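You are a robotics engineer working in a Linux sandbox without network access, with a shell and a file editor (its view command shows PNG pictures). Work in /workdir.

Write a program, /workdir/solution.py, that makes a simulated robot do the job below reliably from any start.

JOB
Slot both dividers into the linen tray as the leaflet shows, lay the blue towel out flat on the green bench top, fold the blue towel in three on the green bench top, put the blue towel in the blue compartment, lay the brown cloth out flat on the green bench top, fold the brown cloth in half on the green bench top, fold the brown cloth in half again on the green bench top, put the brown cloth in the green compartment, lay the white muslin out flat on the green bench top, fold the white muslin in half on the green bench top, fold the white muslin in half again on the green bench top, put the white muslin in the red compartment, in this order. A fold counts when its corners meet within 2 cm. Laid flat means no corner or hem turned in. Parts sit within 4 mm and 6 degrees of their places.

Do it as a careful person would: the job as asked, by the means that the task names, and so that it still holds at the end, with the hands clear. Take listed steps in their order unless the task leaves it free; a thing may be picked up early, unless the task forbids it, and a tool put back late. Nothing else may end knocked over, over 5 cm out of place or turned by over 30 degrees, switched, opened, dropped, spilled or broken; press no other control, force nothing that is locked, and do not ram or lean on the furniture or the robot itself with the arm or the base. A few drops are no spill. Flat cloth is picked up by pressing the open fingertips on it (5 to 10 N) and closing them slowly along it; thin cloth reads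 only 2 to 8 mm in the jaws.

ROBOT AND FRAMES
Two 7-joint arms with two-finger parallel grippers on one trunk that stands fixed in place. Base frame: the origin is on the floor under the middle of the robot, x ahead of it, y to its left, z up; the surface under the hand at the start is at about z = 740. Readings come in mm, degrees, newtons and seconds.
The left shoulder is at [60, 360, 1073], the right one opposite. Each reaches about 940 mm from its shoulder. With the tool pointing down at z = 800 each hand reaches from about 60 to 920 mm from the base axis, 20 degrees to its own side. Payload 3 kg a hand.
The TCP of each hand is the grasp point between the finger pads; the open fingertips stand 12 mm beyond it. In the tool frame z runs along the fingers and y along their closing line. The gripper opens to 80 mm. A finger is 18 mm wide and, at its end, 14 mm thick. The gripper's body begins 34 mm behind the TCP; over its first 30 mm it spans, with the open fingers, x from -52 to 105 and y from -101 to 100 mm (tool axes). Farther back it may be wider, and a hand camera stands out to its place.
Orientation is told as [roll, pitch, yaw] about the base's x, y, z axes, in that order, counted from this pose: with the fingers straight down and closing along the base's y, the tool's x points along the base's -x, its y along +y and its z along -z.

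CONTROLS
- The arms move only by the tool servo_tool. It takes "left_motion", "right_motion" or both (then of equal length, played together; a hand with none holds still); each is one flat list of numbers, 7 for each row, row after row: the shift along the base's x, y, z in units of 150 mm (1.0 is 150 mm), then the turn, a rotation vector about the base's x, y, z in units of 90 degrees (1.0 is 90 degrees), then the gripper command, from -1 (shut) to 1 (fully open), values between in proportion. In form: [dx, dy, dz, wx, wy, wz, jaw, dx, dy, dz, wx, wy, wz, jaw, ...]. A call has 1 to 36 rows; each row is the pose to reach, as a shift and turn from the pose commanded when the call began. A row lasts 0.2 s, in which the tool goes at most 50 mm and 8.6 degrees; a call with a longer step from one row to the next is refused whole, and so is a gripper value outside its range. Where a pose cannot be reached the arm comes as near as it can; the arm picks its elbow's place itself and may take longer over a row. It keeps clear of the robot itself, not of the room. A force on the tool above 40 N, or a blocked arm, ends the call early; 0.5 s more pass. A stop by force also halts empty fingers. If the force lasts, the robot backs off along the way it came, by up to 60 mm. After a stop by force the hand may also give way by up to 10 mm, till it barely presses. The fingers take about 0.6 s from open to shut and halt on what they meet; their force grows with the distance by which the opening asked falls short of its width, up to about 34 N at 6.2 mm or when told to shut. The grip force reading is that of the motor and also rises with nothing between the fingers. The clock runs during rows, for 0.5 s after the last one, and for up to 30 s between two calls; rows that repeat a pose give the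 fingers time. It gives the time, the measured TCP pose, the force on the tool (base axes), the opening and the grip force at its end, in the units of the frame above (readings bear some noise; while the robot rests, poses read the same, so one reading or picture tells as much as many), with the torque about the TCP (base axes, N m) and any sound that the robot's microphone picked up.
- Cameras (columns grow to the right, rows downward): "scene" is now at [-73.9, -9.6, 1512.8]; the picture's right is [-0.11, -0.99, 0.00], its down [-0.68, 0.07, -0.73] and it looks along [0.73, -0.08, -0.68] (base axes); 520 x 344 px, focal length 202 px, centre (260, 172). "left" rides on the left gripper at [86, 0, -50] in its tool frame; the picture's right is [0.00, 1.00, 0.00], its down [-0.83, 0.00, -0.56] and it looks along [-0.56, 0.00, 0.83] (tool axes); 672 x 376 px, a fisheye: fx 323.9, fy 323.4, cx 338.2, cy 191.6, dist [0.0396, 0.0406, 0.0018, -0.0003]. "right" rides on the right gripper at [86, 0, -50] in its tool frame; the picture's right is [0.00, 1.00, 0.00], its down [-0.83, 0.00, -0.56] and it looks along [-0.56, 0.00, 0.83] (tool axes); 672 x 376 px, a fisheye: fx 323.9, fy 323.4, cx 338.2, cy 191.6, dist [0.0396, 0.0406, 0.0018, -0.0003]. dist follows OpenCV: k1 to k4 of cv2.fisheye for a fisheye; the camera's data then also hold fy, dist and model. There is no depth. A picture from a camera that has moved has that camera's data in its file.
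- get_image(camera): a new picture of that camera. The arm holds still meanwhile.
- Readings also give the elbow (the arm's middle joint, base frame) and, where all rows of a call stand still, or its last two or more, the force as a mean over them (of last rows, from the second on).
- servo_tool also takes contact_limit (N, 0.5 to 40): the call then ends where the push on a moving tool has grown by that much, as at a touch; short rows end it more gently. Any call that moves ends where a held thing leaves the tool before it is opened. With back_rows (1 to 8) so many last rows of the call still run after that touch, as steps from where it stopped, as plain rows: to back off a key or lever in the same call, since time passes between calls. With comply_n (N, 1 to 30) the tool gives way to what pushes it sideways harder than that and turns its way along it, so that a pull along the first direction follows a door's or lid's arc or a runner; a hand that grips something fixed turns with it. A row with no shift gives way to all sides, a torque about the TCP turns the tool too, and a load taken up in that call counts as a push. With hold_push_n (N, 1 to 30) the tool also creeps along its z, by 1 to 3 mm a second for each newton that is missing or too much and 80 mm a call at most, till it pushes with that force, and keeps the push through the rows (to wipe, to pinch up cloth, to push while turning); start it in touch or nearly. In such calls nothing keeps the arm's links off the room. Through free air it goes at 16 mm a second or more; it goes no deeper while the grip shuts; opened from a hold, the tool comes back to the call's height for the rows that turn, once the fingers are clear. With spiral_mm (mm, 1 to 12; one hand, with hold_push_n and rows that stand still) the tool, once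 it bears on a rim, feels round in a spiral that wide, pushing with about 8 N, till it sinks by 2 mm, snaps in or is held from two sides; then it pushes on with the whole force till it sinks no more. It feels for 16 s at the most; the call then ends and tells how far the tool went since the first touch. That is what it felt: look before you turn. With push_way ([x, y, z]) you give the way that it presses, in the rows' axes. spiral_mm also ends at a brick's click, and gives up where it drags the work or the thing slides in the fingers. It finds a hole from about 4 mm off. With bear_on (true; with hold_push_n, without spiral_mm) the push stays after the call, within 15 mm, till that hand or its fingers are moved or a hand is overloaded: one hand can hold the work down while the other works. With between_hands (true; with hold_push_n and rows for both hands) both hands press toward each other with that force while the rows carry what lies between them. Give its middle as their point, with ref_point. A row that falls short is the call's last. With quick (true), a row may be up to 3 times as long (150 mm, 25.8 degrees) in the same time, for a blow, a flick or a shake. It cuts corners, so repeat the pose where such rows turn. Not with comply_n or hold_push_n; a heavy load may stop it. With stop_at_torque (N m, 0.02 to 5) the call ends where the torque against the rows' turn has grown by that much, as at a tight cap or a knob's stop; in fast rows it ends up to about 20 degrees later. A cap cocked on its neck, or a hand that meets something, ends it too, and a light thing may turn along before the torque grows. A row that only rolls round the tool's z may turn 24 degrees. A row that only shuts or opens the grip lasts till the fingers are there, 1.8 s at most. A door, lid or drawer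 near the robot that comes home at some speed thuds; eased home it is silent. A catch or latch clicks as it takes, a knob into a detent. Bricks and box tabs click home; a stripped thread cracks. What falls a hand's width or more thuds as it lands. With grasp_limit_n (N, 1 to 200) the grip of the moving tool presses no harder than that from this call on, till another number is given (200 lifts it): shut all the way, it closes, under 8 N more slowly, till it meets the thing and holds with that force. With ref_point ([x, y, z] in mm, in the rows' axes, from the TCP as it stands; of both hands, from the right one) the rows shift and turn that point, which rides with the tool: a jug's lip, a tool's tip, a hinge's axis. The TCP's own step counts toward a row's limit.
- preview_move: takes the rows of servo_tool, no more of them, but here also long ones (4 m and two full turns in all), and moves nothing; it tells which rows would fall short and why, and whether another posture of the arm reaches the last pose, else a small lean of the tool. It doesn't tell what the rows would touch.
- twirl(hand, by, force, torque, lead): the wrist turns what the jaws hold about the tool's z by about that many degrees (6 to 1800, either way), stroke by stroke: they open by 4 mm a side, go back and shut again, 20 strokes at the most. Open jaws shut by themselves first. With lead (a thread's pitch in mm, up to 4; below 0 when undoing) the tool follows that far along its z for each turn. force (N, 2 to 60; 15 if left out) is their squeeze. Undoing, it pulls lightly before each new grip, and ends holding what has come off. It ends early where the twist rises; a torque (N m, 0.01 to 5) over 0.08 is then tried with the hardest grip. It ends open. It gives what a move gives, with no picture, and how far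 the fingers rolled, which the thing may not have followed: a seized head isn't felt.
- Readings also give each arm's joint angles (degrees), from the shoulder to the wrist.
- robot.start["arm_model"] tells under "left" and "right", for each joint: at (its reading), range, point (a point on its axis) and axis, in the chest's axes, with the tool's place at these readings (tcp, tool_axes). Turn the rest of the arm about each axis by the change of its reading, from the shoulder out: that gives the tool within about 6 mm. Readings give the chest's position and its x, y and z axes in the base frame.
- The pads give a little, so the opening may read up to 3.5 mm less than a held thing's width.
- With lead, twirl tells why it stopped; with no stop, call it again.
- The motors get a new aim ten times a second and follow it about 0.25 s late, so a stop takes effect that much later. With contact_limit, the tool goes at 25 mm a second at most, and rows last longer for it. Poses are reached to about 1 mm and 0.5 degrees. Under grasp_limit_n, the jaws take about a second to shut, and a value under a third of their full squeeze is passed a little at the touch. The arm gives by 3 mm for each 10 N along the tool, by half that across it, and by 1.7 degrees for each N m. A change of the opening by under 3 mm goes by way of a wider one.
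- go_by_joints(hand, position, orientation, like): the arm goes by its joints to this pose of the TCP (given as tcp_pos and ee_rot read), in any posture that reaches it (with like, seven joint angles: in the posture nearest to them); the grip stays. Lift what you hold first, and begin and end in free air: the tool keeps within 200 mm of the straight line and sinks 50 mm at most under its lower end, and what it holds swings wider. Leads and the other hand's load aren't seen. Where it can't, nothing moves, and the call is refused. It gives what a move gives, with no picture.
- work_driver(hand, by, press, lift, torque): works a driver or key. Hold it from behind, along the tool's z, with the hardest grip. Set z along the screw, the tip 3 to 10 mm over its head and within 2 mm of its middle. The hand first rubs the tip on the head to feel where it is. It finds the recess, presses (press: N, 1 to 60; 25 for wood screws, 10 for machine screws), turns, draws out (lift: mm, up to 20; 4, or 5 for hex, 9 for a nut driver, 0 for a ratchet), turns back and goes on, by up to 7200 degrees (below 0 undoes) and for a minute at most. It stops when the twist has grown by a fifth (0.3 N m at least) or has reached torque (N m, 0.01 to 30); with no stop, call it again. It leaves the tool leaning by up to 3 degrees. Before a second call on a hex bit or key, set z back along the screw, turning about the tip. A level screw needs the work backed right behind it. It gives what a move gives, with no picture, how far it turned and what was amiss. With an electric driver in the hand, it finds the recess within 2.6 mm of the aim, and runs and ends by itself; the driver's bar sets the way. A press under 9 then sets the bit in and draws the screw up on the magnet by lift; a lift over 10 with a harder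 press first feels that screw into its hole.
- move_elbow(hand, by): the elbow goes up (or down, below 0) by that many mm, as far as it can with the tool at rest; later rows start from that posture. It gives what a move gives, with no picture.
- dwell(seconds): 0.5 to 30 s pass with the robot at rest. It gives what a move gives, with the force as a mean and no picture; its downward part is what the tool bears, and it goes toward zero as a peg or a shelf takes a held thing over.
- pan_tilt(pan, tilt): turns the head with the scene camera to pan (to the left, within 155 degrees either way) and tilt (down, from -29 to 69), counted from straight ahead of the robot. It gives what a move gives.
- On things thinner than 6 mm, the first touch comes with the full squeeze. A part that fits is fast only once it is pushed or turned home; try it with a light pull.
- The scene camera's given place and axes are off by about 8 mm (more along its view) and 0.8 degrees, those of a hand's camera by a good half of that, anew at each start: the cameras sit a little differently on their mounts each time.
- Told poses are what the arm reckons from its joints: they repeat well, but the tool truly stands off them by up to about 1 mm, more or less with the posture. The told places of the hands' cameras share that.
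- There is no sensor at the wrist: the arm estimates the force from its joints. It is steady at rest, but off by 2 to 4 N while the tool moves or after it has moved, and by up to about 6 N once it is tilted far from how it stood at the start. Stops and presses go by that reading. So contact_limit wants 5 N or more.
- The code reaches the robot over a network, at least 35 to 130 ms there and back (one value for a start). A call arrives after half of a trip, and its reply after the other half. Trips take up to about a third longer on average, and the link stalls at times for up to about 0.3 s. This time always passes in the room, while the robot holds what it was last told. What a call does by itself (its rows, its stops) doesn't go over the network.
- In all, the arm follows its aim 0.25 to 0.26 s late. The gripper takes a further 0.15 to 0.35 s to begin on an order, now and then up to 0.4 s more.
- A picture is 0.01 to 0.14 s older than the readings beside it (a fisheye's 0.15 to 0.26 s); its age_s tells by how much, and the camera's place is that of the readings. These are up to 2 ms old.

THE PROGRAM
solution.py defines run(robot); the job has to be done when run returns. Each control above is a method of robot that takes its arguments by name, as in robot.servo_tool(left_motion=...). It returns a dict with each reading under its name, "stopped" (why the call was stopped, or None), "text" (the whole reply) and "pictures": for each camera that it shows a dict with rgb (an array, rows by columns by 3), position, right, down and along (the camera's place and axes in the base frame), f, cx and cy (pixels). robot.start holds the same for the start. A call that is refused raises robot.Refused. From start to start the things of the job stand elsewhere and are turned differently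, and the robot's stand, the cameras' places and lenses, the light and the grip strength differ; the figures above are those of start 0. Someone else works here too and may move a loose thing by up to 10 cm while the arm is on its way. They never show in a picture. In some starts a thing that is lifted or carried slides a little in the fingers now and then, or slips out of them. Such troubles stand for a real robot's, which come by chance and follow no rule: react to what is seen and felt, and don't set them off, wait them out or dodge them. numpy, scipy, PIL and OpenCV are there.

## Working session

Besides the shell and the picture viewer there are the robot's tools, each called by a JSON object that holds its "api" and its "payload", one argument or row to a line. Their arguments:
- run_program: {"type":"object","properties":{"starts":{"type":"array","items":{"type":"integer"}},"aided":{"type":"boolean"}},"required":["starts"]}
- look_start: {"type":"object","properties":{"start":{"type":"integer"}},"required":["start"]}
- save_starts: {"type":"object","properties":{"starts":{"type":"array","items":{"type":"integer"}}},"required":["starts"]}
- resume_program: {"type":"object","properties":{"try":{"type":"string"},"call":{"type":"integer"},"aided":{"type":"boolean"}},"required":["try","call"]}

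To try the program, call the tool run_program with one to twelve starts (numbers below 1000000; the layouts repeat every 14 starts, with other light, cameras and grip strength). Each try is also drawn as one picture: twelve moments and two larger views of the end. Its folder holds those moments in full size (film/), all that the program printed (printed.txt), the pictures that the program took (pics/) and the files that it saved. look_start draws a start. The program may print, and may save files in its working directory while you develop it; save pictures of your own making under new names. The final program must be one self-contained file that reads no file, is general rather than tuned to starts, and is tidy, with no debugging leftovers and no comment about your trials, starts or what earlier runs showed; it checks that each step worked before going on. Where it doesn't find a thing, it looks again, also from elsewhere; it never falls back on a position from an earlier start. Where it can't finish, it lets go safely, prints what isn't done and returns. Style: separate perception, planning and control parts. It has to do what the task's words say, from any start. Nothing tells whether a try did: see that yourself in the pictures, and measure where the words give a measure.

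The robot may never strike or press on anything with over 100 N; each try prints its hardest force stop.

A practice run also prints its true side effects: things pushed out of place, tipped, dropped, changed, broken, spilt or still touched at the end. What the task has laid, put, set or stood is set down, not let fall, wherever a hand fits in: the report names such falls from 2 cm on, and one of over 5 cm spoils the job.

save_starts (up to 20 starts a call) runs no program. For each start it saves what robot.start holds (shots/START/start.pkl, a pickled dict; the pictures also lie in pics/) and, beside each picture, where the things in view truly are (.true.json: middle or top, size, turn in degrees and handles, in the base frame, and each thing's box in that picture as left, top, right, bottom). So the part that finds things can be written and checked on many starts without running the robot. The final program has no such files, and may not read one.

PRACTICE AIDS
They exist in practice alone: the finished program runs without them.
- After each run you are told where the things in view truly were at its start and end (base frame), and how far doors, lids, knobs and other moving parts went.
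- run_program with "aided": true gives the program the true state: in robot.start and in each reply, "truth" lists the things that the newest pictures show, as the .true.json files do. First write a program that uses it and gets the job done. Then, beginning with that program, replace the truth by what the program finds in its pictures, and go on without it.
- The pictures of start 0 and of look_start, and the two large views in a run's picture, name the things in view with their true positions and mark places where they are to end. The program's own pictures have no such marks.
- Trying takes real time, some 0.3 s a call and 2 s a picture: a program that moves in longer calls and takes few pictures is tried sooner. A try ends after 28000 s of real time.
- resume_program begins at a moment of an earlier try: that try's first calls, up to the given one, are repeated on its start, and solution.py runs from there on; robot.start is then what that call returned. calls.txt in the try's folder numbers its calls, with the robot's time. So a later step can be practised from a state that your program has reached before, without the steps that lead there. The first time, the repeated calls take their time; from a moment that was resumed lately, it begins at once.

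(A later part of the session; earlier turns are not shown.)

```bash
cd /workdir; wc -l dev/p*.py; ls runs | tail -5
```

```text
    72 dev/p0_head.py
    68 dev/p1_geom.py
   197 dev/p2a_view.py
   188 dev/p2b_tray.py
   176 dev/p2c_cloth.py
   124 dev/p2d_panel.py
   206 dev/p3a_pose.py
   219 dev/p3b_cloth.py
   167 dev/p3c_fold.py
   148 dev/p4a_arms.py
    95 dev/p4b_handling.py
   146 dev/p5a_job.py
   442 dev/p5b_cloth.py
  2248 total
031_start5
031_start6
031_start7
031_start8
031_start9
```

```bash
cd /workdir/dev; cat p5b_cloth.py
```

```text
class ClothOnBench:
    """A cloth on the bench top: how it was last seen, and the ways to move it about as it lies."""

    def __init__(self, place, cloth):
        self.place, self.cloth = place, cloth
        self.arms, self.hands = place.arms, Handling(place.arms)
        self.middle_y = float(np.clip(place.tray.origin[1] + TRAY_HALF + 310, -70, 0))
        self.edge_x = edge_x(place.bench, self.middle_y)
        self.sight_x = self.edge_x + BENCH_RIM + sight_limit(cloth.colour) + 4
        self.outline = None

    @property
    def share(self):
        """How much of the cloth lies open."""
        return self.outline.area / np.prod(self.cloth.size)

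    @property
    def at_edge(self):
        """Whether some of the cloth may hang over the bench's edge."""
        return np.sum(self.outline.rim[:, 0] < self.sight_x) > 20

    def look(self):
        """Find the cloth's outline, from right above it if it lies off to one side."""
        place = self.place
        for aside in (0, 200, -150):
            y = self.middle_y + aside
            for _ in range(2):
                views = place.eyes.views_from(overview_poses(y))
                self.outline = find_cloth(list(views.values()), self.cloth.colour, place.tray, place.bench)
                if self.outline is None or abs(self.outline.middle[1] - y) < 200:
                    break
                y = float(np.clip(self.outline.middle[1], -200, 250))
            if self.outline:
                q = Panel.fit(self.outline); log("LOOK", self.cloth.colour, "area %.2f" % self.share, q.middle, "yaw %.1f" % q.yaw, q.sides, "gaps", q.gaps, "wavy %.0f" % q.waviness, truth(self.cloth.name))  # DEV
                return self.outline
        self.outline = None
        raise Setback("it is not to be seen on the bench")

    def shove(self, pivot, shift, turn=0.0):
        """Slide the cloth and turn it about a point, and look at it again. Gives the turn made."""
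        outline, shift, step = self.outline, np.array(shift), np.clip(turn, -95.0, 95.0)
        plans = [(paired_paths, shift, step)] if abs(turn) >= 20 and self.share > 0.55 else []
        plans += [(shove_paths, shift, 0.0)] if plans and np.linalg.norm(shift) > 40 else []
        plans += [(shove_paths, shift, turn * (1.04 if abs(turn) > 20 else 1.0)), (shove_paths, shift, 0.0),
                  (shove_paths, np.array([-50.0, 0.0]), 0.0)]
        for plan, shift, turn in plans:
            paths = plan(outline, pivot, slide_frames(outline, pivot, shift, turn))
            if paths:
                log("shove", shift, round(turn), {h: p[0].xy for h, p in paths.items()})  # DEV
                self.hands.shove(paths, 6.0 if self.share > 0.8 else 11.0)
                self.look()
                return turn
        raise Setback("it lies out of reach")

    def set_aside(self, x):
        """If the cloth lies in the work place, slide it as it lies to the bench's left end."""
        outline = self.look()
        if outline.rim[:, 1].min() > self.middle_y + 190:
            return
        middle = outline.middle
        goal = np.array([x, self.place.bench.origin[1] - 12 - (outline.rim[:, 1].max() - middle[1])])
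        marks = (middle, middle + (0.8, 0.45) * (goal - middle), goal)
        paths = shove_paths(outline, middle, [Frame(xy, 0.0) for xy in marks])
        log("aside", goal, paths and {h: [(p.xy, np.linalg.norm(p.lean)) for p in path] for h, path in paths.items()})  # DEV
        if paths:
            self.hands.shove(paths, 11.0)
        else:
            self.shove(middle, 0.4 * (goal - middle))
        if self.look().rim[:, 1].min() < self.middle_y + 150:
            raise Setback("it still lies in the work place")

    def draw_out(self, hand, way, drop):
        """Hang up what one hand has pinched, and draw it out across the work place."""
        arms, end = self.arms, np.array([700.0, self.middle_y - 20]) + way * (drop / 2 - 10)
        yaw = jaw_yaw(hand, end, 0.0, arms.pose[hand].yaw)
        lay = together(laying_path({hand: Pose(at_height(end, BENCH_Z + 30), yaw, opening=0.0)}, way, drop, -10.0))
        raised = reaching(hand, arms.pose[hand].but(lean=(0.0, 0.0)).at_z(BENCH_Z + 0.7 * drop))
        arms.go({hand: [arms.pose[hand].shifted(up=45), raised, lay[hand][0]]}, settle=2)
        arms.go({hand: lay[hand][1:]}, STEADY)
        self.hands.release([hand], 40.0, 15 * way)

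    def is_clear_of_tray(self):
        try:
            return np.abs(self.place.tray.local(self.look().rim)).max(axis=1).min() > TRAY_HALF + 12
        except Setback:
            return False

    def fetch(self):
        """If the cloth has ended up in or on the tray, bring it back to the work place."""
        place = self.place
        if self.is_clear_of_tray():
            return
        spots = heap_spots(place.look_into_tray((-20.0, 40.0)), self.cloth, place.tray, place.bench)
        log("fetch", spots, truth(self.cloth.name))  # DEV
        for spot in spots[:5]:
            pinch = tray_pinch(spot, place.tray)
            if pinch and self.hands.try_pinch("right", pinch, 45.0):
                self.draw_out("right", np.array([0.0, 1.0]), self.cloth.size[1])
                break
        self.look()


class Spreading:
    """Lays a cloth out flat.

    The hands take the two tips that are most likely the ends of a hem, hang the cloth up by them
    and lay it down again. A hem that is still turned in is then ironed over the bench's edge.
    That is repeated till the cloth's outline is the whole rectangle.
    """
    MOST_MOVES = 45

    def __init__(self, item):
        self.item, self.cloth, self.arms, self.hands = item, item.cloth, item.arms, item.hands
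        self.tried, self.shares, self.ironed = [], [], []
        self.shoves = self.draws = self.strokes = self.lays = 0

    @property
    def ease(self):
        """The mm by which the tests are eased as creases add up."""
        return min(self.lays, 8) / 2

    def run(self):
        """Gives the flat cloth's panel."""
        for _ in range(self.MOST_MOVES):
            panel = Panel.fit(self.item.outline)
            if self.is_whole(panel) and panel.gaps.max() < 13.5 + self.ease:
                log("FLAT", self.lays, truth(self.cloth.name))  # DEV
                return panel
            try:
                self.improve(panel)
            except Setback as setback:
                log("SETBACK", setback)  # DEV
                self.arms.let_go()
                self.item.look()
        raise GiveUp("it does not come flat")

    def is_whole(self, panel):
        return (self.item.share > 0.945 - self.ease / 250 and panel.lacks(self.cloth.size).max() < 14 + self.ease
                and panel.waviness < 14 + self.ease)

    def improve(self, panel):
        item, doubtful = self.item, self.doubtful_hem(panel)
        if item.at_edge and self.draws < 2:
            return self.draw_in(panel)
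        if self.is_whole(panel) and self.strokes < 1:
            self.strokes += 1
            stroke = smoothing_path(panel.corners[np.argmax(panel.gaps)], panel.middle)
            if stroke:
                log("ACT stroke", panel.corners[np.argmax(panel.gaps)])  # DEV
                self.hands.smooth(*stroke)
                return item.look()
        if doubtful:
            return self.iron(doubtful)
        move = self.choose_move()
        if isinstance(move, Shove):
            return self.offer(move)
        taken = [move.tip] if isinstance(move, Drag) else move.tips.values()
        self.tried.append([tip.xy for tip in taken])
        self.shares = [] if isinstance(move, Drag) else self.shares + [item.share]
        self.ironed, self.shoves, self.draws, self.strokes = [], 0, 0, 0
        self.drag(move) if isinstance(move, Drag) else self.spread(move)
        return item.look()

    def is_ironed(self, panel):
        """Whether the panel's front hem has been over the bench's edge since the last pinch."""
        return any(abs(wrap(panel.yaw - yaw)) < 45 for yaw in self.ironed)

    def doubtful_hem(self, panel):
        """For a nearly open cloth, the panel whose front is the next hem to iron; else None."""
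        if panel.waviness > np.interp(self.item.share, (0.7, 0.76, 0.84, 0.92), (0, 24, 24, 56)):
            return None
        hems = [hem for hem in map(panel.rolled, range(4))
                if hem.front_doubt(self.cloth.size) > 14 + self.ease and not self.is_ironed(hem)]
        return max(hems, key=lambda hem: hem.front_doubt(self.cloth.size) - abs(hem.yaw) / 12, default=None)

    def shove(self, shift, turn):
        """Shove the cloth, and carry along what is known of its tips and hems. Gives the turn made."""
        item, before = self.item, self.item.outline.middle
        turn = item.shove(before, shift, turn)
        self.tried = [Frame(item.outline.middle, turn).world(np.array(places) - before) for places in self.tried]
        self.ironed = [yaw + turn for yaw in self.ironed]
        return turn

    def offer(self, move):
        """Make the shove that brings a pair of tips before the hands."""
        nearest = self.item.outline.rim[:, 0].min() + move.shift[0]
        self.shoves += 1
        self.draws = 2 if self.shove(move.shift, move.turn) == 0 and nearest < self.item.sight_x else 1

    def inward_shift(self):
        """The shift after which the whole cloth, opened to its depth, would lie on the bench."""
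        item = self.item
        near, far = item.outline.rim[:, 0].min(), item.outline.rim[:, 0].max()
        depth = min(side for side in self.cloth.size if side > min(far - near - 12, self.cloth.size[0] - 1))
        return np.array([min(item.edge_x + 45 + depth, BACK_LIMIT) - far, 0.0])

    def draw_in(self, panel):
        """Bring the cloth's front back from the bench's edge; an open cloth is ironed on the way."""
        self.draws += 1
        if self.item.share > 0.7 and abs(panel.yaw) < 20 and not self.is_ironed(panel):
            return self.iron(panel)
        room = BACK_LIMIT - self.item.outline.rim[:, 0].max()
        if room > 8:
            self.shove(np.array([min(max(self.inward_shift()[0], 40.0), room), 0.0]), 0.0)

    def iron(self, hem):
        """Turn the cloth till this panel's front faces the robot, and slide that over the bench's edge."""
        item, doubt, yaw = self.item, hem.front_doubt(self.cloth.size), hem.yaw
        log("ACT iron", round(yaw), "doubt", round(doubt))  # DEV
        self.ironed.append(yaw)
        for _ in range(4):
            if abs(yaw) > 20:
                turn = self.shove(np.array([705.0, item.middle_y]) - item.outline.middle, -yaw)
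                yaw = Panel.fit(item.outline).facing(yaw + turn).yaw
        outline = item.outline
        near, depth = outline.rim[:, 0].min(), np.ptp(outline.rim[:, 0])
        overhang = min(max(doubt + 55, 80.0), 0.42 * depth) if not item.at_edge else 65.0
        aside = np.array([0.0, item.middle_y - outline.middle[1]])
        paths = ironing_paths(outline, aside + [item.edge_x - overhang - near, 0.0], aside + self.inward_shift(), -yaw)
        if paths:
            self.hands.shove(paths, 6.0)
            self.tried = [np.array(places) + aside + self.inward_shift() for places in self.tried]
            item.look()
        else: log("no ironing path")  # DEV

    def choose_move(self):
        """The best move that the arms can make; a drag fetches a far cloth and loosens a stuck one."""
        item, outline = self.item, self.item.outline
        tips = [tip for tip in outline.tips() if tip.angle < 145 and tip.xy[0] > item.sight_x + 1]
        moves = spreading_moves(outline, tips, self.cloth, self.tried, item.middle_y)
        stuck = len(self.shares) >= 3 and max(self.shares[-2:]) < 0.6
        if item.share < 0.6 and (stuck or dist(outline.middle, (700, item.middle_y)) > 230):
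            moves.sort(key=lambda move: not isinstance(move[1], Drag))
        log("tips", [(t.xy.astype(int).tolist(), round(t.angle), round(100 * t.chance), label(self.cloth, t)) for t in tips])  # DEV
        for worth, move in moves:
            if isinstance(move, HemGrip):
                over = {hand: pose.shifted(up=120) for hand, pose in move.pinches.items()}
                steps, _ = levelling_path(move.pinches, item.middle_y)
                if not self.arms.can_follow(together([over, move.pinches] + steps[1::2])):
                    continue
            if self.shoves < 2 or not isinstance(move, Shove):
                log("ACT", round(worth, 2), ("turn", round(move.turn), move.shift) if isinstance(move, Shove) else ("drag", label(self.cloth, move.tip)) if isinstance(move, Drag) else ("pair", [label(self.cloth, t) for t in move.tips.values()], move.side))  # DEV
                return move
        return Shove(np.array([715.0, item.middle_y]) - outline.middle, 60.0)

    def spread(self, grip):
        """Pinch two tips and pull them taut; if that may be a hem, hang the cloth up by it."""
        arms, item, length = self.arms, self.item, self.cloth.size[0]
        self.hands.pinch(grip.pinches, item.outline.middle)
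        steps, span = levelling_path(dict(arms.pose), item.middle_y)
        arms.go(together(steps), settle=1)
        diagonal = np.hypot(*self.cloth.size)
        span = span.but(gap=self.hands.stretch(span, diagonal - 40))
        log("taut", round(span.gap), [arms.width(h) for h in HANDS], truth(self.cloth.name))  # DEV
        if span.gap > (length + diagonal) / 2 - 55:
            arms.go(together([span.at(*span.middle[:2], 24).poses()]), GENTLE)
        else:
            self.hang_and_lay(span, grip.side)
        self.tried = [[arms.pose[hand].xy + [0.0, 15 * SIDE[hand]] for hand in HANDS]]
        self.hands.release(HANDS, 40.0)

    def hang_and_lay(self, span, side):
        """Lay the cloth with the same face up: drawn away over the bench's edge, or toward the robot.

        The less of it was open, the farther from the edge the hands let go of it.
        """
        arms, item, (length, width) = self.arms, self.item, self.cloth.size
        hem = min((length, width), key=lambda side: abs(span.gap + 42 - side))
        by_hem = abs(span.gap + 42 - hem) < 24
        drop = (length + width - hem if by_hem else width) - 45
        if side > 0:
            end = min(item.edge_x + drop + (70 if by_hem else 100), 885.0)
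            run_up, self.ironed = end - drop - (item.edge_x - 25), [0.0]
        else:
            end = max(min(item.edge_x + 30 + min(300 * (1 - item.share), 100), 900 - drop), item.edge_x + 7)
            run_up = np.clip(910 - end - drop, 20.0, 60.0)
        log("lay", by_hem, side, round(end))  # DEV
        ends = level_span((end, item.middle_y), 30, span.gap).upright()
        start, *lay = laying_path(ends, np.array([side, 0.0]), drop, run_up, 25.0)
        high = span.at(680, item.middle_y, max(drop + 65, length - 30))
        arms.go(together([span.toward(high, 0.5).poses(), high.poses(), start]), settle=3)
        arms.go(together(lay), STEADY)
        self.lays += 1

    def drag(self, move):
        self.hands.pinch({move.hand: move.pinch}, self.item.outline.middle)
        self.item.draw_out(move.hand, np.array([0.0, SIDE[move.hand]]), np.hypot(*self.cloth.size) - 55)
        self.tried = []


class Folding:
    """Folds a flat cloth and puts it in its compartment.

    A pinch would crease it. So its front is brought to the bench's edge and taken there.
    `panel` is the cloth with the hem that is to be taken next as its front.
    """
    PULL = 60.0

    def __init__(self, item, panel):
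        self.item, self.cloth, self.arms, self.hands = item, item.cloth, item.arms, item.hands
        self.place, self.layers, self.thickness = item.place, 1, 0.0
        self.panel = panel.lengthwise(0.0) if np.ptp(self.cloth.size) > 0 else panel
        self.size = np.array(self.cloth.size)

    def run(self):
        for share, allowance in self.cloth.folds:
            persist(partial(self.lay_over, share, allowance), 3, self.recover)
            self.check_fold(share)
        persist(self.stow, 3, self.recover)

    def recover(self):
        """Let go after a setback; the step can be tried again if the cloth still lies as it did."""
        self.arms.let_go()
        self.item.look()
        self.see_panel()
        if np.abs(self.panel.size - self.size).max() > 20 or self.panel.gaps[2:].max() > 20:
            raise Setback("it has come out of shape")

    def see_panel(self, turned=0.0):
        """Take the panel from the newest outline. A hidden front is where the depth puts it."""
        seen = Panel.fit(self.item.outline).facing(self.panel.yaw + turned)
        hidden = seen.corners[:, 0].min() < self.item.sight_x and seen.size[0] > self.size[0] - 70
        self.panel = seen.completed(self.size[0] - 3) if hidden else seen

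    def bring_to_edge(self, bite):
        """Slide and turn the cloth till its front lies along the bench's edge."""
        item = self.item
        for _ in range(7):
            panel = self.panel
            turn, off = wrap(self.place.bench.yaw - panel.yaw), panel.corners[:2, 0] - item.edge_x
            shift = np.array([item.edge_x + 24 - bite + panel.size[0] / 2, max(item.middle_y, -35.0)]) - panel.middle
            log("edge", off, "turn %.1f" % turn, shift)  # DEV
            if off.min() > -12 and off.max() < 39 - bite and abs(turn) < 4 and abs(shift[1]) < 45:
                return
            if abs(turn) > 20 and item.share > 0.55:
                shift[0] = max(shift[0], 690 - panel.middle[0])
            elif abs(turn) > 20:
                shift[0] += 0.5 * (np.linalg.norm(panel.size) - panel.size[0])
            self.see_panel(item.shove(panel.middle, shift, turn))
        raise Setback("its hem does not come to the bench's edge")

    def clamp(self, hands, inset, bite, toe=0.0, thinnest=0.6):
        """Take the front between the fingers, `inset` from its ends."""
        self.bring_to_edge(bite)
        left, right = self.panel.corners[:2]
        along = inset * unit(right - left)
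        spots = {"left": left + along, "right": right - along}
        if not self.hands.clamp({hand: clamp_path(hand, self.place.bench, spots[hand], self.layers, bite, toe)
                                 for hand in hands}, thinnest):
            raise Setback("the fingers missed its hem")
        self.thickness = min(self.arms.width(hand) for hand in hands)
        scene(self.place, self.cloth.name, "clamped")  # DEV

    def lay_over(self, share, allowance):
        """Carry the front over that share of the cloth's depth.

        On the way the hands' cameras find a wide cloth's far edge; a narrow one's lifts off the bench.
        """
        arms, (depth, width) = self.arms, self.size
        wide = width > 200
        inset, toe = (17.0, 0.0) if wide else (14.0, 14.0)
        self.clamp(HANDS, inset, FOLD_BITE, toe)
        hem = {hand: arms.pose[hand].xy - [self.PULL, 0.0] for hand in HANDS}
        arms.go({hand: [hem_pose(hand, at_height(xy, BENCH_Z + 8), CLAMP_PITCH + 10, toe)]
                 for hand, xy in hem.items()}, SLOW)
        arms.go({hand: raising_path(hand, xy, share, depth, toe) for hand, xy in hem.items()}, GENTLE, 2)
        front = (hem["left"] + hem["right"]) / 2 + [FINGERTIP - FOLD_BITE, 0.0]
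        back = Frame(front, self.panel.yaw / 2).world([[depth, width / 2], [depth, -width / 2]])
        seen = find_back_corners([self.place.eyes.view(hand) for hand in HANDS], self.cloth.colour, back)
        log("back", back.mean(axis=0), None if seen is None else seen.round(1).tolist(), truth(self.cloth.name), self.panel.yaw)  # DEV
        back = seen if wide and seen is not None else back
        goal = front + share * (back.mean(axis=0) - front) + [allowance, 0.0]
        half = dist(hem["left"], hem["right"]) / 2 * unit(back[0] - back[1])
        arms.go({hand: lowering_path(hand, goal + SIDE[hand] * half, toe) for hand in HANDS}, (20.0, 8.0))
        peek(arms, HANDS, "over"); scene(self.place, self.cloth.name, "overT")  # DEV
        self.hands.release(HANDS, 44.0)

    def check_fold(self, share):
        """See that the fold is neat. After a fold in half, the right side becomes the front."""
        panel = Panel.fit(self.item.look()).facing(self.panel.yaw)
        errors = panel.sides - [self.size[1], self.size[0] * (1 - share / 2)] * 2
        log("FOLDED", share, "off", errors, panel.gaps, foldgap(self.cloth))  # DEV
        if np.abs(errors).max() > 30 or panel.gaps.max() > 30:
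            raise Setback("the fold is not neat")
        self.panel = panel.rolled(-1) if share == 1 else panel
        self.size, self.layers = self.panel.size, self.layers + 1 if self.cloth.folds is IN_THREE else 2 * self.layers

    def stow(self):
        """Hang the folded cloth up by its open side, and lay it in its compartment.

        A single layer at the bottom would be dragged under, so such a cloth is turned over.
        """
        place, arms, (length, width) = self.place, self.arms, self.size
        turn_over = self.layers % 2 == 1
        inset = width / 2 if turn_over else 55.0
        place.look_into_tray(self.cloth.place)
        self.clamp(["right"], inset, STOW_BITE, thinnest=0.6 if turn_over else self.thickness + 0.45)
        lift, carry, lay = stowing_paths(arms.pose["right"].xy, length, width / 2 - inset, place.tray, self.cloth, turn_over)
        arms.go({"right": lift}, GENTLE)
        arms.go({"right": carry}, STEADY, settle=3)
        scene(self.place, self.cloth.name, "hanging")  # DEV
        arms.go({"right": lay}, GENTLE)
        peek(arms, ["right"], "laid")  # DEV
        held = arms.width("right") > self.thickness - 0.9
        self.hands.release(["right"], 22.0, (-3.0, 0.0))
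        view = place.look_into_tray(self.cloth.place)
        log("STOWED", truth(self.cloth.name), place.tray.world(self.cloth.place), foldgap(self.cloth))  # DEV
        if not (held and lies_neatly(view, self.cloth, self.size, place.tray, place.bench)):
            raise Setback("it does not lie neatly in its compartment")


def put_away(place, cloth):
    """Lay one cloth out flat, fold it and put it in its compartment."""
    for other, x in zip(CLOTHS[1:], (905.0, 660.0)):
        if CLOTHS.index(other) > CLOTHS.index(cloth):
            persist(lambda: ClothOnBench(place, other).set_aside(x), 3, place.arms.let_go)
    item = ClothOnBench(place, cloth)

    def attempt():
        item.fetch()
        Folding(item, Spreading(item).run()).run()

    persist(attempt, 5, place.arms.let_go)


def run(robot):
    place = Workplace(robot)
    steps = [("find the tray and the bench", lambda: persist(place.survey, 3, place.arms.let_go))]
    steps += [(f"slot in the {divider.name}", DividerWork(place, divider).run) for divider in DIVIDERS]
    steps += [(f"lay out, fold and put away the {cloth.name}", partial(put_away, place, cloth)) for cloth in CLOTHS]
    for done, (name, step) in enumerate(steps):
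        try:
            step()
        except (Setback, GiveUp) as trouble:
            print(f"Could not {name}: {trouble}.")
            print("Not done:", "; ".join(name for name, _ in steps[done:]))
            break
    else:
        print("The dividers are in their slots, and the three cloths lie folded in their compartments.")
    place.arms.withdraw()
```

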